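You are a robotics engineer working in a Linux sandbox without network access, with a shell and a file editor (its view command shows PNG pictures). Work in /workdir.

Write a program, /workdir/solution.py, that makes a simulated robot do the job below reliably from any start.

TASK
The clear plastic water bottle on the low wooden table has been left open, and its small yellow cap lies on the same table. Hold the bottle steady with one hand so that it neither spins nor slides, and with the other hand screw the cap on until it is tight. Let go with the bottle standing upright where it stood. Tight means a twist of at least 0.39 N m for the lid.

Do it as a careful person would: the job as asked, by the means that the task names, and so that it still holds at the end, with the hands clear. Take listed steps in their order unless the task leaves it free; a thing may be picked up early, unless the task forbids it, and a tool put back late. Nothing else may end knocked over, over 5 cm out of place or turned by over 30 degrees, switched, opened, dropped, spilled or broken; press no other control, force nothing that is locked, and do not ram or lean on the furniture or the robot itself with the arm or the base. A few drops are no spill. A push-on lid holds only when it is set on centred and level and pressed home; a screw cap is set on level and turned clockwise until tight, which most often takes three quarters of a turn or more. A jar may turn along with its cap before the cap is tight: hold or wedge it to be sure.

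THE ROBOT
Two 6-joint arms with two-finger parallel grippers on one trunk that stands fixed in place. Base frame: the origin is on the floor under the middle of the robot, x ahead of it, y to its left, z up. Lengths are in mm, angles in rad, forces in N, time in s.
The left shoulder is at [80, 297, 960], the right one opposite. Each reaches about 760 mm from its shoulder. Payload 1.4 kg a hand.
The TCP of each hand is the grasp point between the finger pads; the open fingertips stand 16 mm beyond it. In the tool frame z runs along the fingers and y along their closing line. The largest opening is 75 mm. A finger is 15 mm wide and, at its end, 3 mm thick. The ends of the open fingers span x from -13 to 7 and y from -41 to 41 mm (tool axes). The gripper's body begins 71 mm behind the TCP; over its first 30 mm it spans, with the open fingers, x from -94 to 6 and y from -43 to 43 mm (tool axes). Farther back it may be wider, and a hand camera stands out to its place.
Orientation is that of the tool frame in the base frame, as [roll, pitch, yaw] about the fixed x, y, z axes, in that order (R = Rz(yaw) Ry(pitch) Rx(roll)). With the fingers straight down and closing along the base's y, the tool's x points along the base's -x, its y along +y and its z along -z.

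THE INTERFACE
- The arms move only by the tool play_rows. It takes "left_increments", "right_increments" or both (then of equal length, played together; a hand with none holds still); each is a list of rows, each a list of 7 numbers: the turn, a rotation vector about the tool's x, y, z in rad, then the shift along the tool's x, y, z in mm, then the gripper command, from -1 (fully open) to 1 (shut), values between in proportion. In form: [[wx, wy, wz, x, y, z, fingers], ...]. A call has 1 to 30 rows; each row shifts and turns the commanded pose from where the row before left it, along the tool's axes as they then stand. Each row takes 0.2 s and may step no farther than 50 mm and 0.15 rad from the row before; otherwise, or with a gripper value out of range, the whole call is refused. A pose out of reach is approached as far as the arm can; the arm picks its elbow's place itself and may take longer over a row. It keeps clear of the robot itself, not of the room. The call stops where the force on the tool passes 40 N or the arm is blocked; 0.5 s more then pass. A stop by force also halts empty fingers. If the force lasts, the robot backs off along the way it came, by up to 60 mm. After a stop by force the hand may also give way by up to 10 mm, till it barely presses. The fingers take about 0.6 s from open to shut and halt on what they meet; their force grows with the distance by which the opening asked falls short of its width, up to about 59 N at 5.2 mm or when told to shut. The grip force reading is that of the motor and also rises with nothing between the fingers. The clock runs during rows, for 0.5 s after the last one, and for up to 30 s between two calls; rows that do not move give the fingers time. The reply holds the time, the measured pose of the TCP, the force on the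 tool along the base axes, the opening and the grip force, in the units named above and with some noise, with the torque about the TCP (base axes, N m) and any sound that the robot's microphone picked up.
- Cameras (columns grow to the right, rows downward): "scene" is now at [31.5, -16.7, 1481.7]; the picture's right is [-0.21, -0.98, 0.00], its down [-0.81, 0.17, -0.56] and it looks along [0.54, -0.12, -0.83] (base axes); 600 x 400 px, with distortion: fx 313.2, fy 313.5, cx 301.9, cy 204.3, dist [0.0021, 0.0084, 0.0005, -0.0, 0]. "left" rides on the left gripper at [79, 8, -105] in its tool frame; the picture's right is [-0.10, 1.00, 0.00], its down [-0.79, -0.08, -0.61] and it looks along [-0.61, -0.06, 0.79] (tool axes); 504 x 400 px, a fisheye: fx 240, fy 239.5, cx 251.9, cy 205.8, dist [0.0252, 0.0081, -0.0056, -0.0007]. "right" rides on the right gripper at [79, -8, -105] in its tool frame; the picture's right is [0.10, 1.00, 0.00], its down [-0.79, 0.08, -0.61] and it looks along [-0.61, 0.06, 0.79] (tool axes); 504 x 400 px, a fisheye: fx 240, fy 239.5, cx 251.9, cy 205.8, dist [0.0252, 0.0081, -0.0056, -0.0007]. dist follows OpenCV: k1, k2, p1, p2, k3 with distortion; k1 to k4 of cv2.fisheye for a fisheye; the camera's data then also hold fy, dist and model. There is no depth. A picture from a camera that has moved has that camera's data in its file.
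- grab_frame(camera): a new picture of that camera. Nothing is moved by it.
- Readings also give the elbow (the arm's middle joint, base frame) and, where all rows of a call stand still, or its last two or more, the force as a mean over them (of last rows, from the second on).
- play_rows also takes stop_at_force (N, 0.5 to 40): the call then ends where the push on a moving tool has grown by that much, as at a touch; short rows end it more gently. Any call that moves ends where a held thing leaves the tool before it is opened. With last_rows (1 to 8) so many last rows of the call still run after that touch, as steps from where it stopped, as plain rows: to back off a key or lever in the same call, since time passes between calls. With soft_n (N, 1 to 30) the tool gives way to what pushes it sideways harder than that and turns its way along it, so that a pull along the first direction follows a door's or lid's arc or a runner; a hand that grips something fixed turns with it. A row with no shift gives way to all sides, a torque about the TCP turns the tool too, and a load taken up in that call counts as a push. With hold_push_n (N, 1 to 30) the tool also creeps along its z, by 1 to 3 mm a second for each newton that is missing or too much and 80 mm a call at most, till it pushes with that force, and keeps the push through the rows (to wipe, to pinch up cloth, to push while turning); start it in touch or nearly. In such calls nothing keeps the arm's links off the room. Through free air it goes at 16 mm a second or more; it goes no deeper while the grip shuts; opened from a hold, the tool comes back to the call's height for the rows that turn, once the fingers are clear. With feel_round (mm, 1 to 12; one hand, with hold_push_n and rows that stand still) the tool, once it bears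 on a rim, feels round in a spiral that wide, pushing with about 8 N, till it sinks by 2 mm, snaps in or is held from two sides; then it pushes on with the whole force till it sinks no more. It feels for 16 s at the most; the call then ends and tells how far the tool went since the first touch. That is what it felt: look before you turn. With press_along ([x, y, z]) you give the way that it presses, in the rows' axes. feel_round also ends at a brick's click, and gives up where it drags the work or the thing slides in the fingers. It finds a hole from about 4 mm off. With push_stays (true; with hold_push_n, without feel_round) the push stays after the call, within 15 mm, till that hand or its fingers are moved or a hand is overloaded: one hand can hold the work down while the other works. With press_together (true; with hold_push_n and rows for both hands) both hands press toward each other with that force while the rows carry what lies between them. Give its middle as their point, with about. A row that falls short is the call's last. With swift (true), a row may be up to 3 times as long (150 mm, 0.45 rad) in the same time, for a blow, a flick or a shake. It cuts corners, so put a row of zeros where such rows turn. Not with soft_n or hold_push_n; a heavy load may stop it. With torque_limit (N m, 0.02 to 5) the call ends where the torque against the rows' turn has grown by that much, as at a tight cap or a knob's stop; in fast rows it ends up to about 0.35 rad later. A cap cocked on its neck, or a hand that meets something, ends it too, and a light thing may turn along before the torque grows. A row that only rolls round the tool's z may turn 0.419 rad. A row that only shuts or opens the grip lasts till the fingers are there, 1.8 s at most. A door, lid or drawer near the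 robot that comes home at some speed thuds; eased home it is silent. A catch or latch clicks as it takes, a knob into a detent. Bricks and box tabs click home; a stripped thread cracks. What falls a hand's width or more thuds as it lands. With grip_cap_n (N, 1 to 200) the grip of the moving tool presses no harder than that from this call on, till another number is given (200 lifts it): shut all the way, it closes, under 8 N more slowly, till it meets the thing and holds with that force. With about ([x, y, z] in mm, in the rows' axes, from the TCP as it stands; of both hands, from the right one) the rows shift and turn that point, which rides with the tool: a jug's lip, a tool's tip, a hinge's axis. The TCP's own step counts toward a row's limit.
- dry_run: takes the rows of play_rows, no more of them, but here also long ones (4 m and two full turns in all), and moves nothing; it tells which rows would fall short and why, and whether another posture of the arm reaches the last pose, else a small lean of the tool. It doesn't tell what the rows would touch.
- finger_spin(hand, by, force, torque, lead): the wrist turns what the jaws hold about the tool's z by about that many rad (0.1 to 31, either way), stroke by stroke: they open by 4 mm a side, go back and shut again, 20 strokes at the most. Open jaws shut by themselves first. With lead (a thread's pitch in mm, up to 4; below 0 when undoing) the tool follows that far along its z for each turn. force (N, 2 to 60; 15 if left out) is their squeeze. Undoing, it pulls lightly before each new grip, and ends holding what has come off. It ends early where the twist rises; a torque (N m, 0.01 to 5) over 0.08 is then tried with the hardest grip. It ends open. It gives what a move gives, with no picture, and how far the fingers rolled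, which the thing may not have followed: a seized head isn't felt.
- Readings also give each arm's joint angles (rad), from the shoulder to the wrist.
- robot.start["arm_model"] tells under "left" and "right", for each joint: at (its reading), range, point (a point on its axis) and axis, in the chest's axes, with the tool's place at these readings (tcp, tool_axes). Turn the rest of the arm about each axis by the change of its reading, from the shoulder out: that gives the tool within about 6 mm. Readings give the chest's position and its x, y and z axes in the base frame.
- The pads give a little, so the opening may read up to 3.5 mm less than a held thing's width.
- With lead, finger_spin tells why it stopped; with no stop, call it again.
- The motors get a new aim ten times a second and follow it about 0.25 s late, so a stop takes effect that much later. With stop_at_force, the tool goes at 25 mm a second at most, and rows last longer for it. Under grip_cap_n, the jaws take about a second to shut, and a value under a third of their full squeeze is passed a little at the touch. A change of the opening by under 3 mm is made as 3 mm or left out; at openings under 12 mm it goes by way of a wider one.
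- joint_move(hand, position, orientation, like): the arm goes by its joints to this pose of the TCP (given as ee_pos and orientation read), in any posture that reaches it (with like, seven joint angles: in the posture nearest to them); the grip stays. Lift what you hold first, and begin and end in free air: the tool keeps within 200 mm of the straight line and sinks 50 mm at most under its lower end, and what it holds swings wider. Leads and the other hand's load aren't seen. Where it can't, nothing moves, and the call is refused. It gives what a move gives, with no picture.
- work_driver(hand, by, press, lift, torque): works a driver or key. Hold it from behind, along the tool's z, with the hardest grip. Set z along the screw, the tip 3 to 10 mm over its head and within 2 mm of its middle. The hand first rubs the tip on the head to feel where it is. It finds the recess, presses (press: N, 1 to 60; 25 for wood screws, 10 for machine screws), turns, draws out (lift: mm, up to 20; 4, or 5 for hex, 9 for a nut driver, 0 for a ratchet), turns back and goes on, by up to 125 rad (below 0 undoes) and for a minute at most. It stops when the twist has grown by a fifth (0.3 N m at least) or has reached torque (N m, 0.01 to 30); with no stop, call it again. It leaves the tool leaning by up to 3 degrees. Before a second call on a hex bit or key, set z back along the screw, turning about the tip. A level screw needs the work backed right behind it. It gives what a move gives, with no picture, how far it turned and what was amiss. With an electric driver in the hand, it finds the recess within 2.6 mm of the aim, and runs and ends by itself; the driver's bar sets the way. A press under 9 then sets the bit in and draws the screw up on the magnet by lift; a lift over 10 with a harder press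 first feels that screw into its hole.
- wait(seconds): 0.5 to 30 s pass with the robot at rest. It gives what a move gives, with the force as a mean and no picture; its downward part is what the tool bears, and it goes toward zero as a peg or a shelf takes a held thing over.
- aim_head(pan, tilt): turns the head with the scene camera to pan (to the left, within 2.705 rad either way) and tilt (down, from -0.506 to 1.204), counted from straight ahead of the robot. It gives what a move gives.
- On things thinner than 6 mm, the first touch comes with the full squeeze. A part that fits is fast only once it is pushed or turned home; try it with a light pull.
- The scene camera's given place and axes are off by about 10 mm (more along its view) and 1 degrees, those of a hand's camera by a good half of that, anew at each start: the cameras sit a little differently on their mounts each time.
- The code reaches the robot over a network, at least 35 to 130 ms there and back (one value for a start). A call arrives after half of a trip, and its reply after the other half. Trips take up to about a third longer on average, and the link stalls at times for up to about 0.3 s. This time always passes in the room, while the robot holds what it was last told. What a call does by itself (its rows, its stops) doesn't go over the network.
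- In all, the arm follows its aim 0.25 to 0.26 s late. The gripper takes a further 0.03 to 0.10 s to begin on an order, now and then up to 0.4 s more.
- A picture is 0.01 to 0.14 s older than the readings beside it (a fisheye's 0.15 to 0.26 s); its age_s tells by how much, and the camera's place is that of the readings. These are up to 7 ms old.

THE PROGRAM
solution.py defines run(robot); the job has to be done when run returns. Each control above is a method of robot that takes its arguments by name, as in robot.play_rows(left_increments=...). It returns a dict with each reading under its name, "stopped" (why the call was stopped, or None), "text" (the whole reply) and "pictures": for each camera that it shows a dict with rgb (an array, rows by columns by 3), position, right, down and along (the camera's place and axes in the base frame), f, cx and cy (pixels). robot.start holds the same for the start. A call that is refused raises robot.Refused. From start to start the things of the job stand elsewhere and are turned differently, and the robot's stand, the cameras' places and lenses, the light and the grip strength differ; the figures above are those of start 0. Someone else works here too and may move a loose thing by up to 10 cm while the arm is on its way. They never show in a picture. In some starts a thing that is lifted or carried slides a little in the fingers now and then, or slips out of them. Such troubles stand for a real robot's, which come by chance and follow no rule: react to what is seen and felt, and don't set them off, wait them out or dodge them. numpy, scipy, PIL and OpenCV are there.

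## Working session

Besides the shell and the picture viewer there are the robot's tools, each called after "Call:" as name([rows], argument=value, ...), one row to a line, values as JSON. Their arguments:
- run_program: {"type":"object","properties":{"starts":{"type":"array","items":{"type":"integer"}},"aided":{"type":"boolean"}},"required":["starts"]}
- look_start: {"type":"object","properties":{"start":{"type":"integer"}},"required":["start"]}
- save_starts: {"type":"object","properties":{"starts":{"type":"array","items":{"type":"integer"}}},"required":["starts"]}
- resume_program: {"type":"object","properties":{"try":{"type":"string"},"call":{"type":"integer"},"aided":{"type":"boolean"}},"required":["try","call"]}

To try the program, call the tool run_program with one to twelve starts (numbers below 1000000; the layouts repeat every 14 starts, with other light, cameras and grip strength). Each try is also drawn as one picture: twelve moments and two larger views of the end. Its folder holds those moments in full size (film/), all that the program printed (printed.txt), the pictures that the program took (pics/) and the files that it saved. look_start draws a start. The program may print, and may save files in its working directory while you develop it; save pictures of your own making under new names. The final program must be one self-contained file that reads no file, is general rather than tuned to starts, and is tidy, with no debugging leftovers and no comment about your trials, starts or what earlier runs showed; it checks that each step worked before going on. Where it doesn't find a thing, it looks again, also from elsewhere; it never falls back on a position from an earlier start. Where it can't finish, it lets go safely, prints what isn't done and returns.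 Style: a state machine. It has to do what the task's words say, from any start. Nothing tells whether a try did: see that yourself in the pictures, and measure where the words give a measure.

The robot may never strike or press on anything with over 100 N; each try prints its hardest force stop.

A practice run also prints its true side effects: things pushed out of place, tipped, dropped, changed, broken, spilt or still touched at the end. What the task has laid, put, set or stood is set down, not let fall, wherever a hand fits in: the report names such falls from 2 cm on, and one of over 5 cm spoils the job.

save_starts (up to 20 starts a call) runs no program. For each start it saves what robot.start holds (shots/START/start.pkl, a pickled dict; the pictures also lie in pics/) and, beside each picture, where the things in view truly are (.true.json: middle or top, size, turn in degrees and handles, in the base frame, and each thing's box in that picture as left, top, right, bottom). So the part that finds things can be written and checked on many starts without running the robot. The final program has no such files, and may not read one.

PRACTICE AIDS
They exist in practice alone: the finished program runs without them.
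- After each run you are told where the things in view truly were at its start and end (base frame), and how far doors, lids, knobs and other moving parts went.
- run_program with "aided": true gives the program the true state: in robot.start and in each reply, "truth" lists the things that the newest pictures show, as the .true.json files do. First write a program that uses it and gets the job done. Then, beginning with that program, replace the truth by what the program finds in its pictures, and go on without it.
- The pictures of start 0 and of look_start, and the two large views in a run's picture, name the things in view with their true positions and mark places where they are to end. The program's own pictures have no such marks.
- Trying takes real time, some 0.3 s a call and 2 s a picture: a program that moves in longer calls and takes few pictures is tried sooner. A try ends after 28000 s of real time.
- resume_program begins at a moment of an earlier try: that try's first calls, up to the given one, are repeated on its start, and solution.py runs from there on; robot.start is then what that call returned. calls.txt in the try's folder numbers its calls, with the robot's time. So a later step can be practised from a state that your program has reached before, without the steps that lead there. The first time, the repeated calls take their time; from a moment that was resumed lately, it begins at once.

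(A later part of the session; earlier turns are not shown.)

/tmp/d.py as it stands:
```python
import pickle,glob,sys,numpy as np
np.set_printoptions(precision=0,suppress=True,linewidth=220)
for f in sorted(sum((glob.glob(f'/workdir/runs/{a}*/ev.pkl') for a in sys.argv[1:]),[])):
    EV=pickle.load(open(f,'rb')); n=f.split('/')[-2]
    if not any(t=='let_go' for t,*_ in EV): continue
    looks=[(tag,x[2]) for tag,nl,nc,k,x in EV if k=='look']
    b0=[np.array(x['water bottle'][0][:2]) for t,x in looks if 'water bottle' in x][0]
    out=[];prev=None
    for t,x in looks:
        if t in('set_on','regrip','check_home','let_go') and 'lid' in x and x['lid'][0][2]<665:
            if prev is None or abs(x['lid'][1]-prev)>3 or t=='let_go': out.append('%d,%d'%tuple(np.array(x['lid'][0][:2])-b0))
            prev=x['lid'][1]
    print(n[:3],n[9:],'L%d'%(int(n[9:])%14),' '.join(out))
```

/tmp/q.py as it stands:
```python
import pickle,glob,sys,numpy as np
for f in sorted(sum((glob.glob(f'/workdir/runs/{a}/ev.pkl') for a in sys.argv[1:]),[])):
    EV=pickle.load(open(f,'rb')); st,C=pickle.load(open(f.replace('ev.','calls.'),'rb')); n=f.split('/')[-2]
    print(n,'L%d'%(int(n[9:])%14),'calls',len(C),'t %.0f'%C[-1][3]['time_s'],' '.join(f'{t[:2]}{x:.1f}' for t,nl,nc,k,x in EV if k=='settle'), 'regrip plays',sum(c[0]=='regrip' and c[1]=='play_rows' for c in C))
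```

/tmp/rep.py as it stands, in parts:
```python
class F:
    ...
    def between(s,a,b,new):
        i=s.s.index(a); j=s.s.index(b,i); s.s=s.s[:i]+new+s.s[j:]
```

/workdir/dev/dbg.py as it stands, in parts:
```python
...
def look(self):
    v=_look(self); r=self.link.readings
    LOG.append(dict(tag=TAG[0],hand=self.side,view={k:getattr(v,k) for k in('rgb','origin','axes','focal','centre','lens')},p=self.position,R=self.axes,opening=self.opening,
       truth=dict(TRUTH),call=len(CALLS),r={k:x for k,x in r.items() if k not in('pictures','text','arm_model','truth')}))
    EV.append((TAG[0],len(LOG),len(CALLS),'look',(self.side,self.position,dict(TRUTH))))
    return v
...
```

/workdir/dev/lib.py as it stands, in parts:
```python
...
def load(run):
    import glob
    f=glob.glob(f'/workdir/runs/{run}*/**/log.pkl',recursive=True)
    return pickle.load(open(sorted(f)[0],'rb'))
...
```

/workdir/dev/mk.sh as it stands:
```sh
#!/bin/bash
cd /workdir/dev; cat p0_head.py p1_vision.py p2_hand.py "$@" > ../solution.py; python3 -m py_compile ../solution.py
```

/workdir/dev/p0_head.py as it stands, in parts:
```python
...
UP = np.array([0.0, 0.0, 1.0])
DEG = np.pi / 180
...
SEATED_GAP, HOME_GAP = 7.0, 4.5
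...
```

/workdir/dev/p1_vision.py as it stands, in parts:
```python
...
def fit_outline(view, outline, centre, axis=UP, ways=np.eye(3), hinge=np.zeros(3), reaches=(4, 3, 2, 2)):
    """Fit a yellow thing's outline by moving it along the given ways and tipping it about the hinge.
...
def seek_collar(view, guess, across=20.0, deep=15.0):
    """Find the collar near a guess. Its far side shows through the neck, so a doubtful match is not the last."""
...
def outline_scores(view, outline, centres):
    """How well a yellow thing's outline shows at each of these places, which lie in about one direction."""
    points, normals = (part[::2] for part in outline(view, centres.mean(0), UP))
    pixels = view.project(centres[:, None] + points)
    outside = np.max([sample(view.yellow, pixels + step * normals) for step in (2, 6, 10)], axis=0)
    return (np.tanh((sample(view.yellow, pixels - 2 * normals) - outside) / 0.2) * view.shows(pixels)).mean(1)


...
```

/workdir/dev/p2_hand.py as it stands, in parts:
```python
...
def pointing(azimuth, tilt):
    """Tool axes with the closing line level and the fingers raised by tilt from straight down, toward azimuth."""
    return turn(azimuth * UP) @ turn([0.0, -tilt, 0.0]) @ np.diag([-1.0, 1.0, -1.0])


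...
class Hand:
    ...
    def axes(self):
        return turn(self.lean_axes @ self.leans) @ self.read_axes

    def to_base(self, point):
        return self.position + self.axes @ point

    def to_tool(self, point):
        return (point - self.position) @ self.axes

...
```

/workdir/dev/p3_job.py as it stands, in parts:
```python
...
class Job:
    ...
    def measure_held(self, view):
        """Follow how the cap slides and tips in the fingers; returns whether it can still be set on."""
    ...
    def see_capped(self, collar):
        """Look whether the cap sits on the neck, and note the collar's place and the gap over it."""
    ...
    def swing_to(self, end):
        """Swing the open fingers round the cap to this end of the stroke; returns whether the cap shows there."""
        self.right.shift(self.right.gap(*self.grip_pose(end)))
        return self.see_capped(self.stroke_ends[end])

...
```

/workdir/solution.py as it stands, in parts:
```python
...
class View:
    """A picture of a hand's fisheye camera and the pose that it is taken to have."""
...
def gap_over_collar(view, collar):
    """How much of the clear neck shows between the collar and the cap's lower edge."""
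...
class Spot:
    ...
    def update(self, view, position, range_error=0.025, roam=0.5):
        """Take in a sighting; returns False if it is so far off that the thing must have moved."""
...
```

```bash
cd /workdir/dev; python3 - <<'E'
import sys; sys.path.insert(0,'/tmp'); from rep import F
with F('p3_job.py') as r:
    r('''        self.misses = 0  # how often the cap did not drop onto the neck
''','''        self.tipped = 0.0  # how far the carried cap was last seen tipped in the fingers
        self.misses = 0  # how often the cap did not drop onto the neck
''')
    r('''        self.pick_path, self.misses = [*passed, pose], 0
''','''        self.pick_path, self.tipped, self.misses = [*passed, pose], 0.0, 0
''')
    r('''            view = hand.look()
            place, match = seek_collar(view, self.neck.position, across=search)
''','''            view = hand.look()
            if not self.measure_held(view, search=8.0):
                return self.put_cap_back
            place, match = seek_collar(view, self.neck.position, across=search)
''')
    r('''            if not self.measure_held(view):
''','''            if not self.measure_held(view, search=3.0):
''')
    r.between('''    def measure_held(self, view):''','''    def see_capped(''','''    def measure_held(self, view, search):
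        """Follow how the cap slides and tips in the fingers; returns whether it can still be set on."""
        hand = self.right
        level = hand.axes @ pointing(0.0, self.held_tilt)[2]
        trials = hand.to_base(self.held) + np.arange(-search, search + 0.1, 0.5)[:, None] * UP
        guess = trials[outline_scores(view, skirt_outline, trials).argmax()]
        place, axis, match = fit_outline(view, skirt_outline, guess, level, ways=UP[None], hinge=hand.axes[:, 1])
        before, self.tipped = self.tipped, np.cross(level, axis) @ hand.axes[:, 1]
        if match < 0.5 or abs(before + self.tipped) / 2 > 8 * DEG:
            return False
        self.held = hand.to_tool(place)
        return True

''')
    r('''        if abs(self.held_tilt - self.stroke_tilt) > 3 * DEG:
            return self.swing_to(1)
        return self.see_capped(self.stroke_ends[1])
''','''        return self.see_capped(self.stroke_ends[1]) if self.held_tilt == self.stroke_tilt else self.swing_to(1)
''')
E
./mk.sh p3_job.py dbg.py; cat faults.py fl.py
```

```text
# ---- development only: injected faults, by layout
LAY={0:(477,97,490,-70),1:(430,140,440,-20),2:(413,29,390,-70),3:(491,176,490,-70),4:(495,-17,490,-120),5:(450,32,490,-70),6:(512,77,490,-20),7:(451,23,440,-120),8:(457,117,440,-70),9:(483,121,490,-120),10:(466,29,440,-70),11:(466,-34,490,-120),12:(447,155,440,-70),13:(450,70,440,-120)}
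FAULT=[None]; DONE=set()
def once(name):
    if FAULT[0] and FAULT[0][0]==name and name not in DONE:
        DONE.add(name); print('FAULT',FAULT[0]); return True
    return False
def wrap(name,before):
    f=getattr(Job,name)
    def g(self,*a,**k):
        out=before(self,*a,**k)
        return f(self,*a,**k) if out is None else out[0]
    g.__name__=name; setattr(Job,name,g)
def f_retrace(self,path):
    if self.right.opening==0 and once('drop'):
        for i,pose in enumerate(reversed(path)):
            self.right.shift(self.right.gap(*pose),stride=15.0)
            if i==FAULT[0][1]: self.right.grip(40.0); self.right.grip(0.0,CARRY_SQUEEZE)
        return (None,)
wrap('retrace',f_retrace)
def f_take(self):
    if once('cap'): self.cap.position=self.cap.position+FAULT[0][1]; self.home=self.home+FAULT[0][1]
wrap('take_cap',f_take)
def f_hold(self):
    if once('bottle'): self.bottle.position=self.bottle.position+FAULT[0][1]
wrap('hold_bottle',f_hold)
_upd=Spot.update; NUP=[0]
def upd(self,*a,**k):
    out=_upd(self,*a,**k)
    if TAG[0]=='hold_bottle':
        NUP[0]+=1
        if NUP[0]==3 and once('bottle_late'): self.position=self.position+FAULT[0][1]
    return out
Spot.update=upd
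wrap('measure_held',lambda self,v:(False,) if once('putback') else None)
wrap('pick_azimuth',lambda self:(None,) if once('room') else None)
def f_aim(self):
    if once('fail_aim'): raise Failed('faked')
    if once('drop_aim'): self.right.grip(40.0); self.right.grip(0.0,CARRY_SQUEEZE)
wrap('aim_cap',f_aim)
def f_set(self):
    if once('drop_set'): self.right.grip(40.0); self.right.grip(0.0,CARRY_SQUEEZE)
wrap('set_on',f_set)
def f_neck(self):
    if once('drop_neck'):
        hand=self.right; g=hand.gap(*self.cap_pose(self.bottle.position+58*UP,SET_ON_AZIMUTH))
        hand.shift(g*FAULT[0][1],stride=15.0); hand.grip(40.0); hand.grip(0.0,CARRY_SQUEEZE)
wrap('find_neck',f_neck)
def f_turn(self):
    if self.turned>60*DEG and once('fail_turn'): raise Failed('faked')
    if self.turned>60*DEG and once('cocked'): return (self.check_home,)
wrap('turn_cap',f_turn)
_run=run
def run(robot):
    T={t['name']:t['centre'] for t in robot.start['truth']}
    k=np.r_[T['water bottle'][:2]]
    lay=min(LAY,key=lambda l:np.linalg.norm(k-LAY[l][:2])); FAULT[0]=FAULTS.get(lay); DONE.clear(); NUP[0]=0
    _run(robot)
FAULTS={12:('drop_aim',),13:('drop_aim',),0:('drop_set',),1:('drop_set',),7:('drop_set',),8:('drop_neck',0.85),9:('drop_neck',1.0),3:('drop_set',)}
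```

Call:
run_program(starts=[2005,4203,5001,5015,5029,5006], aided=true)

```text
start 2005: the program ran to its end; ended at 209 s after 170 calls; force stops 0; side effects: none; picture: runs/027_start2005/film.png
truly, at the start (base frame, mm): water bottle middle [491.0, 176.0, 556.0], turned 158.0 degrees; lid middle [490.0, -70.0, 456.0], turned 180.0 degrees; storage bin lid middle [772.0, -35.0, 645.0], turned 180.0 degrees
truly, at the end (base frame, mm): water bottle middle [493.0, 174.0, 556.0], turned 157.0 degrees; lid middle [493.0, 174.0, 660.0], turned -59.0 degrees; paper bundle middle [774.0, 88.0, 566.0], turned -88.0 degrees; storage bin lid middle [772.0, -35.0, 645.0], turned 180.0 degrees; paper bundle middle [771.0, 88.0, 546.0], turned -90.0 degrees; paper bundle middle [770.0, 86.0, 525.0], turned -90.0 degrees; paper bundle middle [775.0, 89.0, 506.0], turned -90.0 degrees; paper bundle middle [772.0, 89.0, 485.0], turned -90.0 degrees; paper bundle middle [773.0, 87.0, 463.0], turned -89.0 degrees; storage bin middle [772.0, -35.0, 550.0], turned 180.0 degrees
Done: the cap is tight, at about 0.62 N m, and the bottle stands free.
.. S T T T T T turn_cap check_home let_go

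start 4203: the program ran to its end; ended at 189 s after 158 calls; force stops 0; side effects: none; picture: runs/027_start4203/film.png
truly, at the start (base frame, mm): water bottle middle [491.0, 176.0, 556.0], turned 158.0 degrees; lid middle [490.0, -70.0, 456.0], turned 180.0 degrees; storage bin lid middle [772.0, -35.0, 645.0], turned 180.0 degrees; paper bundle middle [773.0, -157.0, 564.0], turned -88.0 degrees; printer front door middle [461.0, -505.0, 598.0], turned to -0.0 degrees (shut 0.0, open 88.0)
truly, at the end (base frame, mm): water bottle middle [493.0, 175.0, 556.0], turned 157.0 degrees; lid middle [493.0, 175.0, 660.0], turned -58.0 degrees; paper bundle middle [774.0, 88.0, 566.0], turned -88.0 degrees; paper bundle middle [771.0, 88.0, 546.0], turned -90.0 degrees; storage bin lid middle [772.0, -35.0, 645.0], turned 180.0 degrees; paper bundle middle [770.0, 86.0, 525.0], turned -90.0 degrees; paper bundle middle [775.0, 89.0, 506.0], turned -90.0 degrees; paper bundle middle [772.0, 89.0, 485.0], turned -90.0 degrees; paper bundle middle [773.0, 87.0, 463.0], turned -89.0 degrees; storage bin middle [772.0, -35.0, 550.0], turned 180.0 degrees
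truly, parts that move: printer front door turns from 0 (shut) to 88 (open) degrees: -0 at the start, -0 to -0 on the way, -0 at the end
Done: the cap is tight, at about 0.61 N m, and the bottle stands free.
.. S T T T T T turn_cap check_home let_go

start 5001: the program ran to its end; ended at 190 s after 156 calls; force stops 0; side effects: none; picture: runs/027_start5001/film.png
truly, at the start (base frame, mm): water bottle middle [491.0, 176.0, 556.0], turned 158.0 degrees; lid middle [490.0, -70.0, 456.0], turned 180.0 degrees; storage bin lid middle [772.0, -35.0, 645.0], turned 180.0 degrees
truly, at the end (base frame, mm): water bottle middle [491.0, 178.0, 556.0], turned 158.0 degrees; lid middle [491.0, 178.0, 660.0], turned -55.0 degrees; paper bundle middle [774.0, 88.0, 566.0], turned -88.0 degrees; storage bin lid middle [772.0, -35.0, 645.0], turned 180.0 degrees; paper bundle middle [771.0, 88.0, 546.0], turned -90.0 degrees; paper bundle middle [770.0, 86.0, 525.0], turned -90.0 degrees; paper bundle middle [775.0, 89.0, 506.0], turned -90.0 degrees; paper bundle middle [772.0, 89.0, 485.0], turned -90.0 degrees; paper bundle middle [773.0, 87.0, 463.0], turned -89.0 degrees; storage bin middle [772.0, -35.0, 550.0], turned 180.0 degrees
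Done: the cap is tight, at about 0.58 N m, and the bottle stands free.
.. S T T T T T turn_cap check_home let_go

start 5015: the program ran to its end; ended at 195 s after 155 calls; force stops 0; side effects: none; picture: runs/027_start5015/film.png
truly, at the start (base frame, mm): water bottle middle [491.0, 176.0, 556.0], turned 158.0 degrees; lid middle [490.0, -70.0, 456.0], turned 180.0 degrees; storage bin lid middle [772.0, -35.0, 645.0], turned 180.0 degrees
truly, at the end (base frame, mm): water bottle middle [493.0, 176.0, 556.0], turned 158.0 degrees; lid middle [493.0, 176.0, 660.0], turned -58.0 degrees; paper bundle middle [774.0, 88.0, 566.0], turned -88.0 degrees; paper bundle middle [771.0, 88.0, 546.0], turned -90.0 degrees; storage bin lid middle [772.0, -35.0, 645.0], turned 180.0 degrees; paper bundle middle [770.0, 86.0, 525.0], turned -90.0 degrees; paper bundle middle [775.0, 89.0, 506.0], turned -90.0 degrees; paper bundle middle [772.0, 89.0, 485.0], turned -90.0 degrees; paper bundle middle [773.0, 87.0, 463.0], turned -89.0 degrees; storage bin middle [772.0, -35.0, 550.0], turned 180.0 degrees
Done: the cap is tight, at about 0.61 N m, and the bottle stands free.
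.. S T T T T T turn_cap check_home let_go

start 5029: the program ran to its end; ended at 184 s after 154 calls; force stops 0; side effects: none; picture: runs/027_start5029/film.png
truly, at the start (base frame, mm): water bottle middle [491.0, 176.0, 556.0], turned 158.0 degrees; lid middle [490.0, -70.0, 456.0], turned 180.0 degrees; storage bin lid middle [772.0, -35.0, 645.0], turned 180.0 degrees
truly, at the end (base frame, mm): water bottle middle [493.0, 174.0, 556.0], turned 156.0 degrees; lid middle [493.0, 174.0, 660.0], turned -56.0 degrees; paper bundle middle [774.0, 88.0, 566.0], turned -88.0 degrees; storage bin lid middle [772.0, -35.0, 645.0], turned 180.0 degrees; paper bundle middle [771.0, 88.0, 546.0], turned -90.0 degrees; paper bundle middle [770.0, 86.0, 525.0], turned -90.0 degrees; paper bundle middle [775.0, 89.0, 506.0], turned -90.0 degrees; paper bundle middle [772.0, 89.0, 485.0], turned -90.0 degrees; paper bundle middle [773.0, 87.0, 463.0], turned -89.0 degrees; storage bin middle [772.0, -35.0, 550.0], turned 180.0 degrees
Done: the cap is tight, at about 0.56 N m, and the bottle stands free.
.. S T T T T T turn_cap check_home let_go

start 5006: the program ran to its end; ended at 177 s after 146 calls; force stops 0; side effects: none; picture: runs/027_start5006/film.png
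truly, at the start (base frame, mm): water bottle middle [457.0, 117.0, 556.0], turned -154.0 degrees; storage bin lid middle [722.0, -35.0, 645.0], turned 180.0 degrees; lid middle [440.0, -70.0, 456.0], turned 180.0 degrees
truly, at the end (base frame, mm): water bottle middle [458.0, 115.0, 556.0], turned -154.0 degrees; lid middle [458.0, 115.0, 660.0], turned -53.0 degrees; storage bin lid middle [722.0, -35.0, 645.0], turned 180.0 degrees; paper bundle middle [724.0, 88.0, 566.0], turned -88.0 degrees; paper bundle middle [721.0, 88.0, 546.0], turned -90.0 degrees; paper bundle middle [720.0, 86.0, 525.0], turned -90.0 degrees; paper bundle middle [725.0, 89.0, 506.0], turned -90.0 degrees; paper bundle middle [722.0, 89.0, 485.0], turned -90.0 degrees; storage bin middle [722.0, -35.0, 550.0], turned 180.0 degrees; paper bundle middle [723.0, 87.0, 463.0], turned -89.0 degrees
Done: the cap is tight, at about 0.57 N m, and the bottle stands free.
.. S T T T T T turn_cap check_home let_go
```

```bash
cd /workdir; python3 /tmp/s.py 027; python3 /tmp/q.py '027*' | tail -20; python3 /tmp/d.py 027
```

```text
027_start2005 regrip[ 1. -5.]-1 let_go[ 2. -2.]-1 tilt1 turned264 tw0.62 gap[5.8, 2.6] stroke[80. 25.] dheld[-0.4, -0.0, -0.5] settle>3:[3.5] 
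027_start4203 regrip[ 2. -3.]-1 tilt1 turned264 tw0.61 gap[6.7, 3.4] stroke[80. 25.] dheld[-0.7, -0.0, -0.7] settle>3:[] 
027_start5001 regrip[ 0. -3.]-1 regrip[1. 0.]0 tilt1 turned262 tw0.58 gap[5.6, 2.6] stroke[80. 25.] dheld[-1.4, -0.0, -1.4] settle>3:[] 
027_start5006 tilt1 turned260 tw0.57 gap[5.6, 2.5] stroke[80. 30.] dheld[-1.1, -0.0, -1.1] settle>3:[] 
027_start5015 regrip[ 2. -3.]-1 let_go[2. 0.]0 tilt1 turned262 tw0.61 gap[5.9, 3.0] stroke[80. 25.] dheld[-1.2, -0.0, -1.2] settle>3:[] 
027_start5029 regrip[ 2. -4.]-1 tilt2 turned263 tw0.56 gap[5.6, 2.5] stroke[80. 25.] dheld[-1.0, -0.0, -1.1] settle>3:[] 
027_start2005 L3 calls 133 t 209 ho0.8 ho0.8 ta0.8 ta1.0 ai2.6 ai1.5 se0.7 re3.5 re1.0 re1.1 re1.7 re0.8 regrip plays 34
027_start4203 L3 calls 121 t 189 ho0.4 ho0.7 ta0.7 ta1.0 ai2.0 ai1.4 se0.9 re1.4 re0.5 re1.1 re0.9 re0.2 regrip plays 28
027_start5001 L3 calls 119 t 190 ho1.1 ho1.0 ta1.2 ta2.0 ai0.8 ai1.0 se1.1 re0.5 re0.8 re0.9 re1.0 re0.8 regrip plays 27
027_start5006 L8 calls 110 t 177 ho1.5 ho0.4 ta0.3 ta0.6 ai0.9 ai0.6 se1.0 re1.2 re0.9 re1.4 re1.5 re1.6 regrip plays 27
027_start5015 L3 calls 118 t 195 ho1.5 ho0.4 ta1.2 ta1.2 ai1.3 ai0.8 se1.0 re0.9 re0.7 re1.5 re0.8 re0.6 regrip plays 26
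027_start5029 L3 calls 117 t 184 ho0.5 ho1.1 ta1.2 ta1.2 ai0.9 ai0.7 se0.7 re1.7 re0.1 re1.2 re0.8 re1.4 regrip plays 27
027 2005 L3 1,-1 2,-2 1,-7 1,-7 2,-6 2,-6 1,-5 2,-2
027 4203 L3 2,-1 2,-1 1,-6 1,-6 1,-5 2,-4 1,-4 2,-1
027 5001 L3 1,0 1,0 0,-6 -1,-5 2,-1 2,-1 0,-1 0,2
027 5006 L8 1,0 1,-1 0,-2 1,-2 1,-2 1,-1 0,0 1,-2
027 5015 L3 2,-2 3,-2 2,-5 2,-6 2,-4 3,-3 3,-3 2,0
027 5029 L3 1,-1 2,-2 2,-7 1,-8 1,-7 1,-5 1,-5 2,-2
```

```bash
cd /workdir; cat > /tmp/g2.py <<'E'
import sys,pickle,glob,numpy as np,cv2
sys.path.insert(0,'/workdir'); import solution as S
from solution import *
def mk(l):
    v=S.View.__new__(S.View); v.__dict__.update(l['view']); return v
np.set_printoptions(precision=1,suppress=True,linewidth=250)
out=[]
for f in sorted(glob.glob('/workdir/runs/0[12]*/log.pkl')):
    n=f.split('/')[-2]
    if int(n[:3])<14: continue
    L=pickle.load(open(f,'rb')); EV=pickle.load(open(f.replace('log','ev'),'rb'))
    for t,nl,nc,k,x in EV:
        if t=='set_on' and k=='seek_collar':
            l=L[nl-1]; tr=l.get('truth') or {}
            if 'lid' in tr and 'water bottle' in tr:
                v=mk(l); p,m=seek_collar(v,x[0],6.0,4.0); g=gap_over_collar(v,p)
                c,b=np.array(tr['lid'][0]),np.array(tr['water bottle'][0])
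                out.append((g,m,n,nl-1,c-b,tr['lid'][2],v))
out.sort(key=lambda o:o[0])
G=np.array([o[0] for o in out]); print(len(G),np.percentile(G[G<7.2],[0,10,50,90,100]))
for g,m,n,i,d,t,v in out:
    if g>6.2 or g<5: print(f'{g:.1f} {m:.2f}',n,i,d,t)
pickle.dump([(o[:6],o[6].__dict__) for o in out],open('/tmp/seat.pkl','wb'))
E
python3 /tmp/g2.py
```

```text
99 [5.  5.4 5.7 6.2 6.7]
6.2 0.96 025_start4203 18 [  0.   0. 106.] 0
6.2 0.95 025_start4203 24 [  1.   0. 106.] 0
6.2 0.95 025_start4203 15 [  0.   0. 106.] 0
6.3 0.90 021_start4205 15 [ -1.   0. 106.] 0
6.4 0.93 026_start4203 15 [  0.  -1. 106.] 0
6.5 0.93 014_start3 29 [  1.  -1. 107.] 3
6.7 0.91 027_start4203 15 [  0.   0. 106.] 0
7.4 0.92 026_start2005 18 [-11. -11. 115.] 1
11.8 0.88 016_start12 16 [  2.   0. 113.] 2
12.5 0.91 023_start4201 28 [  0.   2. 114.] 176
12.7 0.95 026_start2005 15 [  1.   1. 113.] 4
13.1 0.92 023_start4201 49 [  1.   0. 114.] 178
13.3 0.92 015_start1 17 [  1.   4. 114.] 2
13.8 0.92 014_start3 17 [  5.   5. 115.] 5
13.9 0.91 014_start3 23 [  3.   5. 115.] 4
14.0 0.92 014_start3 20 [  6.   6. 113.] 4
14.1 0.90 017_start3 26 [  3.   6. 113.] 2
14.1 0.93 016_start8 16 [  4.   5. 113.] 2
14.2 0.92 020_start2011 15 [  5.   4. 113.] 3
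14.3 0.94 023_start4201 61 [  0.   2. 114.] 175
14.4 0.92 021_start4200 19 [  5.   6. 114.] 3
14.5 0.89 014_start3 26 [  6.  10. 113.] 4
14.7 0.92 017_start8 16 [  3.   7. 114.] 2
14.9 0.93 023_start4201 37 [  2.   3. 113.] 177
15.3 0.91 023_start4201 58 [ -1.   1. 114.] 173
15.6 0.93 023_start4201 31 [  1.   4. 113.] 175
15.7 0.91 023_start4201 34 [  2.   2. 113.] 175
15.7 0.93 023_start4201 52 [  1.   3. 114.] 174
15.9 0.91 023_start4201 25 [  3.   2. 113.] 175
16.1 0.91 023_start4201 40 [  1.   3. 113.] 175
16.7 0.91 023_start4201 55 [  3.   1. 114.] 172
```

```bash
cd /workdir; python3 - <<'E'
import pickle,glob,numpy as np
np.set_printoptions(precision=1,suppress=True,linewidth=250)
R=[]
for f in sorted(glob.glob('/workdir/runs/0[12]*/ev.pkl')):
    n=f.split('/')[-2]
    if int(n[:3])<17: continue
    EV=pickle.load(open(f,'rb')); off=None
    for t,nl,nc,k,x in EV:
        if k=='off': off=x
        if t=='set_on' and k=='gap_over_collar' and off is not None and x<9: R.append(np.r_[off,x]); (np.linalg.norm(off[:2])>5 or not 11<off[2]<16) and print(n,off,x)
R=np.array(R); print(len(R)); print(np.percentile(R,[0,5,50,95,100],axis=0))
E
```

```text
026_start2005 [-10.3   0.    5.9] 7.400941467285157
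73
[[-10.3  -1.5   5.9   0. ]
 [ -2.7  -1.2  13.    5. ]
 [ -0.4   0.   13.9   5.7]
 [  1.5   0.9  14.9   6.3]
 [  2.2   1.   15.3   7.4]]
```

```bash
cd /workdir; python3 - <<'E'
import pickle,glob,numpy as np
np.set_printoptions(precision=1,suppress=True,linewidth=250)
for f in sorted(glob.glob('/workdir/runs/0[12]*/ev.pkl')):
    n=f.split('/')[-2]
    if int(n[:3])<17: continue
    EV=pickle.load(open(f,'rb')); off=None
    for t,nl,nc,k,x in EV:
        if k=='off': off=x
        if k=='seek_collar': m=x
        if t=='set_on' and k=='gap_over_collar' and off is not None and x<4.8: print(n,nl-1,off,x,m)
E
```

```text
025_start4203 15 [ 0.1 -0.  13.4] 0.0 (array([479.4, 151.3, 653.9]), 0.22684309869170904)
025_start4203 18 [-1.3 -0.2 13.8] 0.0 (array([474. , 141.7, 656.6]), 0.24179428610162856)
025_start4203 21 [-2.  -0.1 14.9] 0.0 (array([478.4, 145.5, 655. ]), 0.2894874318464238)
```

```bash
cd /workdir/dev; python3 - <<'E'
import sys; sys.path.insert(0,'/tmp'); from rep import F
with F('p0_head.py') as r:
    r('SEATED_GAP, HOME_GAP = 7.0, 4.5','SEATED_GAP, HOME_GAP = 8.0, 4.5')
with F('p3_job.py') as r:
    r('''        if match > 0.6 and self.gap < SEATED_GAP:
''','''        centred = np.linalg.norm((hand.to_base(self.held) - self.neck.position)[:2]) < 7
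        if match > 0.6 and centred and self.gap < SEATED_GAP:
''')
E
./mk.sh p3_job.py; cd ..; python3 -m pyflakes solution.py 2>&1 | head; awk 'length>120' solution.py; wc -l solution.py; grep -n -i -E "debug|trial run|start [0-9]|pickle|open\(|truth" solution.py; sed -n 696,760p solution.py
```

```text
python3.13: No module named pyflakes
1168 solution.py
        return True


# ---------------------------------------------------------------- the job

class Failed(Exception):
    """The job cannot be finished."""


class Job:
    """The state machine. Each state is a method that does one step, checks it and returns the next state."""

    MOST_VISITS = {"find_neck": 14, "aim_cap": 16, "set_on": 12, "turn_cap": 40, "regrip": 50, "loosen_cap": 20,
                   "check_home": 3}
    USUAL_VISITS = 8

    def __init__(self, robot):
        self.link = Link(robot)
        self.left, self.right = Hand(self.link, "left"), Hand(self.link, "right")
        self.visits = Counter()
        self.home = None  # where the cap was first seen
        self.cap = self.bottle = self.neck = None  # the cap; the collar as the left and the right hand see it
        self.holds_bottle = False
        self.barred = []  # azimuths from which the hand could not get down to the cap
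        self.pick_path = None  # the poses by which the cap was picked up, while it is being carried
        self.held = self.held_tilt = None  # the cap's middle in tool axes, and the tool's tilt that makes it level
        self.tipped = 0.0  # how far the carried cap was last seen tipped in the fingers
        self.misses = 0  # how often the cap did not drop onto the neck
        self.stroke = self.stroke_ends = None  # azimuths of a stroke, and the collar as it is seen from them
        self.stroke_tilt = CAP_TILT
        self.upright = None  # how far aside the collar lay in those two views after the first stroke
        self.drag = self.stroke_shift = None  # how far a stroke pulls the neck along, and the shift against that
        self.torques, self.twist, self.turned, self.gap = [], 0.0, 0.0, np.inf

    def run(self):
        state = self.survey
        try:
            while state:
                name = state.__name__
                self.visits[name] += 1
                if self.visits[name] > self.MOST_VISITS.get(name, self.USUAL_VISITS):
                    raise Failed(f"the step '{name}' kept going wrong")
                state = state()
        except (Failed, Blocked, self.link.robot.Refused, ValueError) as trouble:
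            print(f"Not done, the cap is not known to be tight on the standing bottle: {trouble}.")
            self.stand_down()

    # ------------------------------------------------ states

    def survey(self):
        """Find the cap with both hand cameras, which also tells how high the table is."""
        for offset in (None, (0, 0, 80), (-50, -100, 0), (100, 0, 0)):
            if offset:
                self.right.shift(np.r_[offset, 0, 0, 0])
            for hand in (self.left, self.right):
                view = hand.look()
                place = find_cap(view)
                if place is not None:
                    self.cap = self.cap or Spot(place, 100.0)
                    self.cap.update(view, place)
            if self.cap:
                self.home = self.cap.position
                return self.locate_bottle
        raise Failed("the cap was not found")
```

Call:
run_program(starts=[7000,7001,7002,7003,7004,7005,7006,7007,7008,7009,7010,7011])

```text
start 7000: the program ran to its end; ended at 195 s after 162 calls; force stops 0; side effects: none; picture: runs/028_start7000/film.png
truly, at the start (base frame, mm): water bottle middle [477.0, 97.0, 556.0], turned -153.0 degrees; lid middle [490.0, -70.0, 456.0], turned 180.0 degrees
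truly, at the end (base frame, mm): water bottle middle [479.0, 94.0, 556.0], turned -153.0 degrees; lid middle [479.0, 94.0, 660.0], turned -54.0 degrees; storage bin lid middle [772.0, -35.0, 645.0], turned 180.0 degrees; paper bundle middle [774.0, 88.0, 566.0], turned -88.0 degrees; paper bundle middle [771.0, 88.0, 546.0], turned -90.0 degrees; paper bundle middle [770.0, 86.0, 525.0], turned -90.0 degrees; paper bundle middle [775.0, 89.0, 506.0], turned -90.0 degrees; storage bin middle [772.0, -35.0, 550.0], turned 180.0 degrees; paper bundle middle [772.0, 89.0, 485.0], turned -90.0 degrees; paper bundle middle [773.0, 87.0, 463.0], turned -89.0 degrees; paper bundle middle [773.0, -157.0, 564.0], turned -88.0 degrees
Done: the cap is tight, at about 0.58 N m, and the bottle stands free.

start 7001: the program ran to its end; ended at 189 s after 154 calls; force stops 0; side effects: none; picture: runs/028_start7001/film.png
truly, at the start (base frame, mm): water bottle middle [430.0, 140.0, 556.0], turned 115.0 degrees; lid middle [440.0, -20.0, 456.0], turned 180.0 degrees; storage bin lid middle [722.0, 15.0, 645.0], turned 180.0 degrees; printer front door middle [411.0, -455.0, 598.0], turned to -0.0 degrees (shut 0.0, open 88.0); printed page middle [575.0, -455.0, 655.0], its own corners [[435.0, -347.0, 655.0], [435.0, -563.0, 655.0], [714.0, -563.0, 655.0], [714.0, -347.0, 655.0]], 100% lying open
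truly, at the end (base frame, mm): water bottle middle [433.0, 139.0, 556.0], turned 116.0 degrees; lid middle [433.0, 139.0, 660.0], turned -53.0 degrees; storage bin lid middle [722.0, 15.0, 645.0], turned 180.0 degrees; paper bundle middle [724.0, 138.0, 566.0], turned -88.0 degrees; paper bundle middle [721.0, 138.0, 546.0], turned -90.0 degrees; paper bundle middle [720.0, 136.0, 525.0], turned -90.0 degrees; paper bundle middle [725.0, 139.0, 506.0], turned -90.0 degrees; storage bin middle [722.0, 15.0, 550.0], turned 180.0 degrees; paper bundle middle [722.0, 139.0, 485.0], turned -90.0 degrees; paper bundle middle [723.0, 137.0, 463.0], turned -89.0 degrees; paper bundle middle [723.0, -107.0, 564.0], turned -88.0 degrees; paper bundle middle [723.0, -105.0, 540.0], turned -89.0 degrees
truly, parts that move: printer front door turns from 0 (shut) to 88 (open) degrees: -0 at the start, -0 to -0 on the way, -0 at the end
Done: the cap is tight, at about 0.57 N m, and the bottle stands free.

start 7002: the program ran to its end; ended at 190 s after 160 calls; force stops 0; side effects: none; picture: runs/028_start7002/film.png
truly, at the start (base frame, mm): water bottle middle [413.0, 29.0, 556.0], turned -168.0 degrees; storage bin lid middle [672.0, -35.0, 645.0], turned 180.0 degrees; lid middle [390.0, -70.0, 456.0], turned 180.0 degrees; printed page middle [525.0, -505.0, 655.0], its own corners [[385.0, -397.0, 655.0], [385.0, -613.0, 655.0], [664.0, -613.0, 655.0], [664.0, -397.0, 655.0]], 100% lying open; printer front door middle [361.0, -505.0, 598.0], turned to -0.0 degrees (shut 0.0, open 88.0)
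truly, at the end (base frame, mm): water bottle middle [415.0, 26.0, 556.0], turned -170.0 degrees; lid middle [415.0, 26.0, 660.0], turned -73.0 degrees; storage bin lid middle [672.0, -35.0, 645.0], turned 180.0 degrees; paper bundle middle [674.0, 88.0, 566.0], turned -88.0 degrees; paper bundle middle [671.0, 88.0, 546.0], turned -90.0 degrees; paper bundle middle [670.0, 86.0, 525.0], turned -90.0 degrees; storage bin middle [672.0, -35.0, 550.0], turned 180.0 degrees; paper bundle middle [675.0, 89.0, 506.0], turned -90.0 degrees; paper bundle middle [673.0, -157.0, 564.0], turned -88.0 degrees; paper bundle middle [672.0, 89.0, 485.0], turned -90.0 degrees; paper bundle middle [673.0, -155.0, 540.0], turned -89.0 degrees; paper bundle middle [670.0, -156.0, 515.0], turned -91.0 degrees; paper bundle middle [673.0, 87.0, 463.0], turned -89.0 degrees; paper bundle middle [675.0, -155.0, 490.0], turned -89.0 degrees; paper bundle middle [672.0, -154.0, 465.0], turned -89.0 degrees
truly, parts that move: printer front door turns from 0 (shut) to 88 (open) degrees: -0 at the start, -0 to -0 on the way, -0 at the end
Done: the cap is tight, at about 0.56 N m, and the bottle stands free.

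start 7003: the program ran to its end; ended at 202 s after 159 calls; force stops 0; side effects: none; picture: runs/028_start7003/film.png
truly, at the start (base frame, mm): water bottle middle [491.0, 176.0, 556.0], turned 158.0 degrees; lid middle [490.0, -70.0, 456.0], turned 180.0 degrees; storage bin lid middle [772.0, -35.0, 645.0], turned 180.0 degrees
truly, at the end (base frame, mm): water bottle middle [493.0, 175.0, 556.0], turned 157.0 degrees; lid middle [493.0, 175.0, 660.0], turned -55.0 degrees; paper bundle middle [774.0, 88.0, 566.0], turned -88.0 degrees; storage bin lid middle [772.0, -35.0, 645.0], turned 180.0 degrees; paper bundle middle [771.0, 88.0, 546.0], turned -90.0 degrees; paper bundle middle [770.0, 86.0, 525.0], turned -90.0 degrees; paper bundle middle [775.0, 89.0, 506.0], turned -90.0 degrees; paper bundle middle [772.0, 89.0, 485.0], turned -90.0 degrees; paper bundle middle [773.0, 87.0, 463.0], turned -89.0 degrees; storage bin middle [772.0, -35.0, 550.0], turned 180.0 degrees
Done: the cap is tight, at about 0.56 N m, and the bottle stands free.

start 7004: the program ran to its end; ended at 176 s after 148 calls; force stops 0; side effects: none; picture: runs/028_start7004/film.png
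truly, at the start (base frame, mm): water bottle middle [495.0, -17.0, 556.0], turned -12.0 degrees; lid middle [490.0, -120.0, 456.0], turned 180.0 degrees; storage bin lid middle [772.0, -85.0, 645.0], turned 180.0 degrees; printer front door middle [461.0, -555.0, 598.0], turned to -0.0 degrees (shut 0.0, open 88.0); printed page middle [625.0, -555.0, 655.0], its own corners [[485.0, -447.0, 655.0], [485.0, -663.0, 655.0], [764.0, -663.0, 655.0], [764.0, -447.0, 655.0]], 100% lying open; paper bundle middle [773.0, -207.0, 564.0], turned -88.0 degrees; paper bundle middle [773.0, -205.0, 540.0], turned -89.0 degrees
truly, at the end (base frame, mm): water bottle middle [495.0, -18.0, 556.0], turned -9.0 degrees; lid middle [495.0, -18.0, 660.0], turned -73.0 degrees; storage bin lid middle [772.0, -85.0, 645.0], turned 180.0 degrees; paper bundle middle [774.0, 38.0, 566.0], turned -88.0 degrees; paper bundle middle [771.0, 38.0, 546.0], turned -90.0 degrees; paper bundle middle [770.0, 36.0, 525.0], turned -90.0 degrees; storage bin middle [772.0, -85.0, 550.0], turned 180.0 degrees; paper bundle middle [775.0, 39.0, 506.0], turned -90.0 degrees; paper bundle middle [773.0, -207.0, 564.0], turned -88.0 degrees; paper bundle middle [772.0, 39.0, 485.0], turned -90.0 degrees; paper bundle middle [773.0, -205.0, 540.0], turned -89.0 degrees; paper bundle middle [773.0, 37.0, 463.0], turned -89.0 degrees; paper bundle middle [770.0, -206.0, 515.0], turned -91.0 degrees; paper bundle middle [775.0, -205.0, 490.0], turned -89.0 degrees
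truly, parts that move: printer front door turns from 0 (shut) to 88 (open) degrees: -0 at the start, -0 to -0 on the way, -0 at the end
Done: the cap is tight, at about 0.58 N m, and the bottle stands free.

start 7005: the program ran to its end; ended at 177 s after 147 calls; force stops 0; side effects: none; picture: runs/028_start7005/film.png
truly, at the start (base frame, mm): water bottle middle [450.0, 32.0, 556.0], turned -91.0 degrees
truly, at the end (base frame, mm): water bottle middle [451.0, 29.0, 556.0], turned -90.0 degrees; lid middle [451.0, 29.0, 660.0], turned -53.0 degrees; storage bin lid middle [772.0, -35.0, 645.0], turned 180.0 degrees; paper bundle middle [774.0, 88.0, 566.0], turned -88.0 degrees; paper bundle middle [771.0, 88.0, 546.0], turned -90.0 degrees; paper bundle middle [770.0, 86.0, 525.0], turned -90.0 degrees; storage bin middle [772.0, -35.0, 550.0], turned 180.0 degrees; paper bundle middle [775.0, 89.0, 506.0], turned -90.0 degrees; paper bundle middle [773.0, -157.0, 564.0], turned -88.0 degrees; paper bundle middle [772.0, 89.0, 485.0], turned -90.0 degrees; paper bundle middle [773.0, -155.0, 540.0], turned -89.0 degrees
Done: the cap is tight, at about 0.61 N m, and the bottle stands free.

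start 7006: the program ran to its end; ended at 182 s after 152 calls; force stops 0; side effects: none; picture: runs/028_start7006/film.png
truly, at the start (base frame, mm): water bottle middle [512.0, 77.0, 556.0], turned 75.0 degrees; lid middle [490.0, -20.0, 456.0], turned 180.0 degrees; printer front door middle [461.0, -455.0, 598.0], turned to -0.0 degrees (shut 0.0, open 88.0); printed page middle [625.0, -455.0, 655.0], its own corners [[485.0, -347.0, 655.0], [485.0, -563.0, 655.0], [764.0, -563.0, 655.0], [764.0, -347.0, 655.0]], 100% lying open
truly, at the end (base frame, mm): water bottle middle [513.0, 76.0, 556.0], turned 75.0 degrees; lid middle [513.0, 76.0, 660.0], turned -62.0 degrees; storage bin lid middle [772.0, 15.0, 645.0], turned 180.0 degrees; paper bundle middle [774.0, 138.0, 566.0], turned -88.0 degrees; paper bundle middle [771.0, 138.0, 546.0], turned -90.0 degrees; paper bundle middle [770.0, 136.0, 525.0], turned -90.0 degrees; storage bin middle [772.0, 15.0, 550.0], turned 180.0 degrees; paper bundle middle [773.0, -107.0, 564.0], turned -88.0 degrees; paper bundle middle [775.0, 139.0, 506.0], turned -90.0 degrees; paper bundle middle [773.0, -105.0, 540.0], turned -89.0 degrees; paper bundle middle [772.0, 139.0, 485.0], turned -90.0 degrees; paper bundle middle [770.0, -106.0, 515.0], turned -91.0 degrees; paper bundle middle [773.0, 137.0, 463.0], turned -89.0 degrees; paper bundle middle [775.0, -105.0, 490.0], turned -89.0 degrees; paper bundle middle [772.0, -104.0, 465.0], turned -89.0 degrees
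truly, parts that move: printer front door turns from 0 (shut) to 88 (open) degrees: -0 at the start, -0 to -0 on the way, -0 at the end
Done: the cap is tight, at about 0.56 N m, and the bottle stands free.

start 7007: the program ran to its end; ended at 177 s after 153 calls; force stops 0; side effects: none; picture: runs/028_start7007/film.png
truly, at the start (base frame, mm): water bottle middle [451.0, 23.0, 556.0], turned 87.0 degrees; paper bundle middle [724.0, 38.0, 566.0], turned -88.0 degrees; paper bundle middle [721.0, 38.0, 546.0], turned -90.0 degrees; storage bin lid middle [722.0, -85.0, 645.0], turned 180.0 degrees; paper bundle middle [720.0, 36.0, 525.0], turned -90.0 degrees
truly, at the end (base frame, mm): water bottle middle [453.0, 21.0, 556.0], turned 87.0 degrees; lid middle [453.0, 21.0, 660.0], turned -56.0 degrees; storage bin lid middle [722.0, -85.0, 645.0], turned 180.0 degrees; paper bundle middle [724.0, 38.0, 566.0], turned -88.0 degrees; paper bundle middle [721.0, 38.0, 546.0], turned -90.0 degrees; paper bundle middle [720.0, 36.0, 525.0], turned -90.0 degrees; paper bundle middle [725.0, 39.0, 506.0], turned -90.0 degrees; storage bin middle [722.0, -85.0, 550.0], turned 180.0 degrees; paper bundle middle [722.0, 39.0, 485.0], turned -90.0 degrees; paper bundle middle [723.0, 37.0, 463.0], turned -89.0 degrees; paper bundle middle [723.0, -207.0, 564.0], turned -88.0 degrees; paper bundle middle [723.0, -205.0, 540.0], turned -89.0 degrees; paper bundle middle [720.0, -206.0, 515.0], turned -91.0 degrees
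Done: the cap is tight, at about 0.67 N m, and the bottle stands free.

start 7008: the program ran to its end; ended at 188 s after 157 calls; force stops 0; side effects: none; picture: runs/028_start7008/film.png
truly, at the start (base frame, mm): water bottle middle [457.0, 117.0, 556.0], turned -154.0 degrees; storage bin lid middle [722.0, -35.0, 645.0], turned 180.0 degrees; lid middle [440.0, -70.0, 456.0], turned 180.0 degrees
truly, at the end (base frame, mm): water bottle middle [457.0, 114.0, 556.0], turned -154.0 degrees; lid middle [457.0, 114.0, 660.0], turned -57.0 degrees; storage bin lid middle [722.0, -35.0, 645.0], turned 180.0 degrees; paper bundle middle [724.0, 88.0, 566.0], turned -88.0 degrees; paper bundle middle [721.0, 88.0, 546.0], turned -90.0 degrees; paper bundle middle [720.0, 86.0, 525.0], turned -90.0 degrees; paper bundle middle [725.0, 89.0, 506.0], turned -90.0 degrees; paper bundle middle [722.0, 89.0, 485.0], turned -90.0 degrees; storage bin middle [722.0, -35.0, 550.0], turned 180.0 degrees; paper bundle middle [723.0, 87.0, 463.0], turned -89.0 degrees; paper bundle middle [723.0, -157.0, 564.0], turned -88.0 degrees; paper bundle middle [723.0, -155.0, 540.0], turned -89.0 degrees
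Done: the cap is tight, at about 0.61 N m, and the bottle stands free.

start 7009: the program ran to its end; ended at 201 s after 169 calls; force stops 0; side effects: none; picture: runs/028_start7009/film.png
truly, at the start (base frame, mm): water bottle middle [483.0, 121.0, 556.0], turned 49.0 degrees
truly, at the end (base frame, mm): water bottle middle [487.0, 117.0, 556.0], turned 46.0 degrees; lid middle [487.0, 117.0, 660.0], turned -58.0 degrees; paper bundle middle [774.0, 38.0, 566.0], turned -88.0 degrees; paper bundle middle [771.0, 38.0, 546.0], turned -90.0 degrees; storage bin lid middle [772.0, -85.0, 645.0], turned 180.0 degrees; paper bundle middle [770.0, 36.0, 525.0], turned -90.0 degrees; paper bundle middle [775.0, 39.0, 506.0], turned -90.0 degrees; paper bundle middle [772.0, 39.0, 485.0], turned -90.0 degrees; paper bundle middle [773.0, 37.0, 463.0], turned -89.0 degrees; storage bin middle [772.0, -85.0, 550.0], turned 180.0 degrees
Done: the cap is tight, at about 0.64 N m, and the bottle stands free.

start 7010: the program ran to its end; ended at 177 s after 143 calls; force stops 0; side effects: none; picture: runs/028_start7010/film.png
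truly, at the start (base frame, mm): water bottle middle [466.0, 29.0, 556.0], turned -3.0 degrees; lid middle [440.0, -70.0, 456.0], turned 180.0 degrees; storage bin lid middle [722.0, -35.0, 645.0], turned 180.0 degrees
truly, at the end (base frame, mm): water bottle middle [467.0, 27.0, 556.0], turned -3.0 degrees; lid middle [467.0, 27.0, 660.0], turned -54.0 degrees; storage bin lid middle [722.0, -35.0, 645.0], turned 180.0 degrees; paper bundle middle [724.0, 88.0, 566.0], turned -88.0 degrees; paper bundle middle [721.0, 88.0, 546.0], turned -90.0 degrees; paper bundle middle [720.0, 86.0, 525.0], turned -90.0 degrees; storage bin middle [722.0, -35.0, 550.0], turned 180.0 degrees; paper bundle middle [725.0, 89.0, 506.0], turned -90.0 degrees; paper bundle middle [723.0, -157.0, 564.0], turned -88.0 degrees; paper bundle middle [722.0, 89.0, 485.0], turned -90.0 degrees; paper bundle middle [723.0, -155.0, 540.0], turned -89.0 degrees; paper bundle middle [723.0, 87.0, 463.0], turned -89.0 degrees; paper bundle middle [720.0, -156.0, 515.0], turned -91.0 degrees; paper bundle middle [725.0, -155.0, 490.0], turned -89.0 degrees; paper bundle middle [722.0, -154.0, 465.0], turned -89.0 degrees
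truly, parts that move: printer front door turns from 0 (shut) to 88 (open) degrees: -0 at the start, -0 to -0 on the way, -0 at the end
Done: the cap is tight, at about 0.69 N m, and the bottle stands free.

start 7011: the program ran to its end; ended at 163 s after 137 calls; force stops 0; side effects: none; picture: runs/028_start7011/film.png
truly, at the start (base frame, mm): water bottle middle [466.0, -34.0, 556.0], turned -90.0 degrees; printer front door middle [461.0, -555.0, 598.0], turned to -0.0 degrees (shut 0.0, open 88.0); lid middle [490.0, -120.0, 456.0], turned 180.0 degrees
truly, at the end (base frame, mm): water bottle middle [467.0, -35.0, 556.0], turned -89.0 degrees; lid middle [467.0, -35.0, 660.0], turned -56.0 degrees; storage bin lid middle [772.0, -85.0, 645.0], turned 180.0 degrees; paper bundle middle [774.0, 38.0, 566.0], turned -88.0 degrees; paper bundle middle [771.0, 38.0, 546.0], turned -90.0 degrees; paper bundle middle [770.0, 36.0, 525.0], turned -90.0 degrees; storage bin middle [772.0, -85.0, 550.0], turned 180.0 degrees; paper bundle middle [773.0, -207.0, 564.0], turned -88.0 degrees; paper bundle middle [775.0, 39.0, 506.0], turned -90.0 degrees; paper bundle middle [773.0, -205.0, 540.0], turned -89.0 degrees; paper bundle middle [772.0, 39.0, 485.0], turned -90.0 degrees; paper bundle middle [770.0, -206.0, 515.0], turned -91.0 degrees; paper bundle middle [773.0, 37.0, 463.0], turned -89.0 degrees
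truly, parts that move: printer front door turns from 0 (shut) to 88 (open) degrees: -0 at the start, -0 to -0 on the way, -0 at the end
Done: the cap is tight, at about 0.62 N m, and the bottle stands free.
```

View /workdir/runs/028_start7009/film.png

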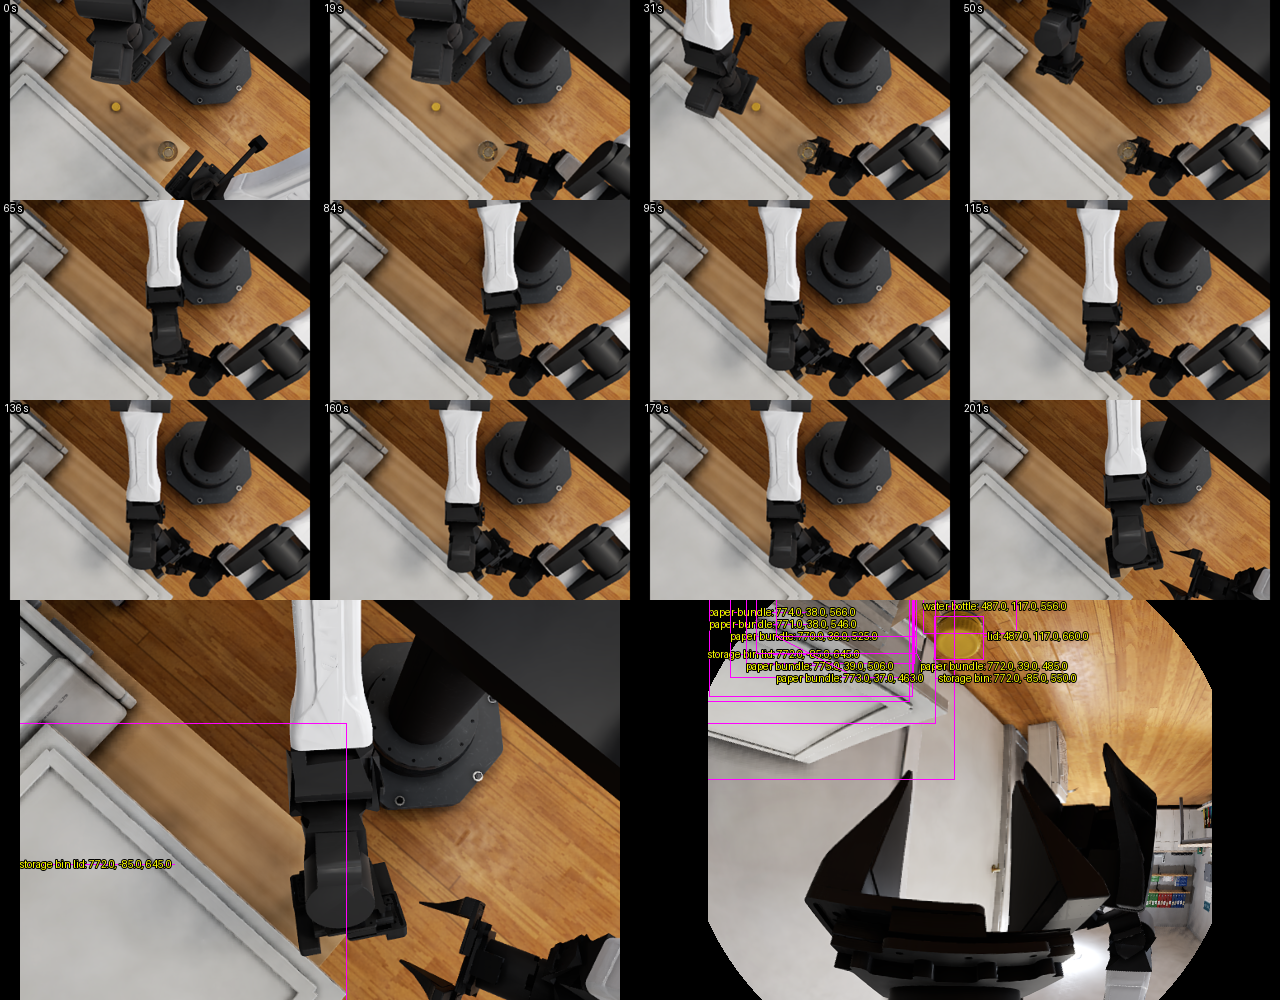

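```bash
cd /workdir; cp solution.py dev/solution_028.bak; ls runs/028_start7009; cat runs/028_start7009/printed.txt; head -5 runs/028_start7009/calls.txt | cut -c1-300; tail -22 runs/028_start7009/calls.txt | cut -c1-200
```

```text
calls.txt
film
film.png
pics
printed.txt
solution.py
Done: the cap is tight, at about 0.64 N m, and the bottle stands free.
1 1.1 s wait
2 1.1 s grab_frame
3 3.2 s wait
4 3.2 s grab_frame
5 4.2 s dry_run
148 174.0 s grab_frame
149 176.6 s play_rows
150 177.7 s wait
151 177.8 s grab_frame
152 179.3 s play_rows
153 180.7 s play_rows
154 182.4 s play_rows
155 183.8 s play_rows
156 185.0 s play_rows
157 185.9 s play_rows
158 186.9 s play_rows
159 188.5 s play_rows
160 189.5 s wait
161 189.6 s grab_frame
162 191.6 s play_rows
163 192.4 s play_rows
164 194.0 s play_rows
165 196.2 s play_rows
166 198.1 s play_rows
167 199.2 s wait
168 199.2 s grab_frame
169 200.5 s play_rows
```

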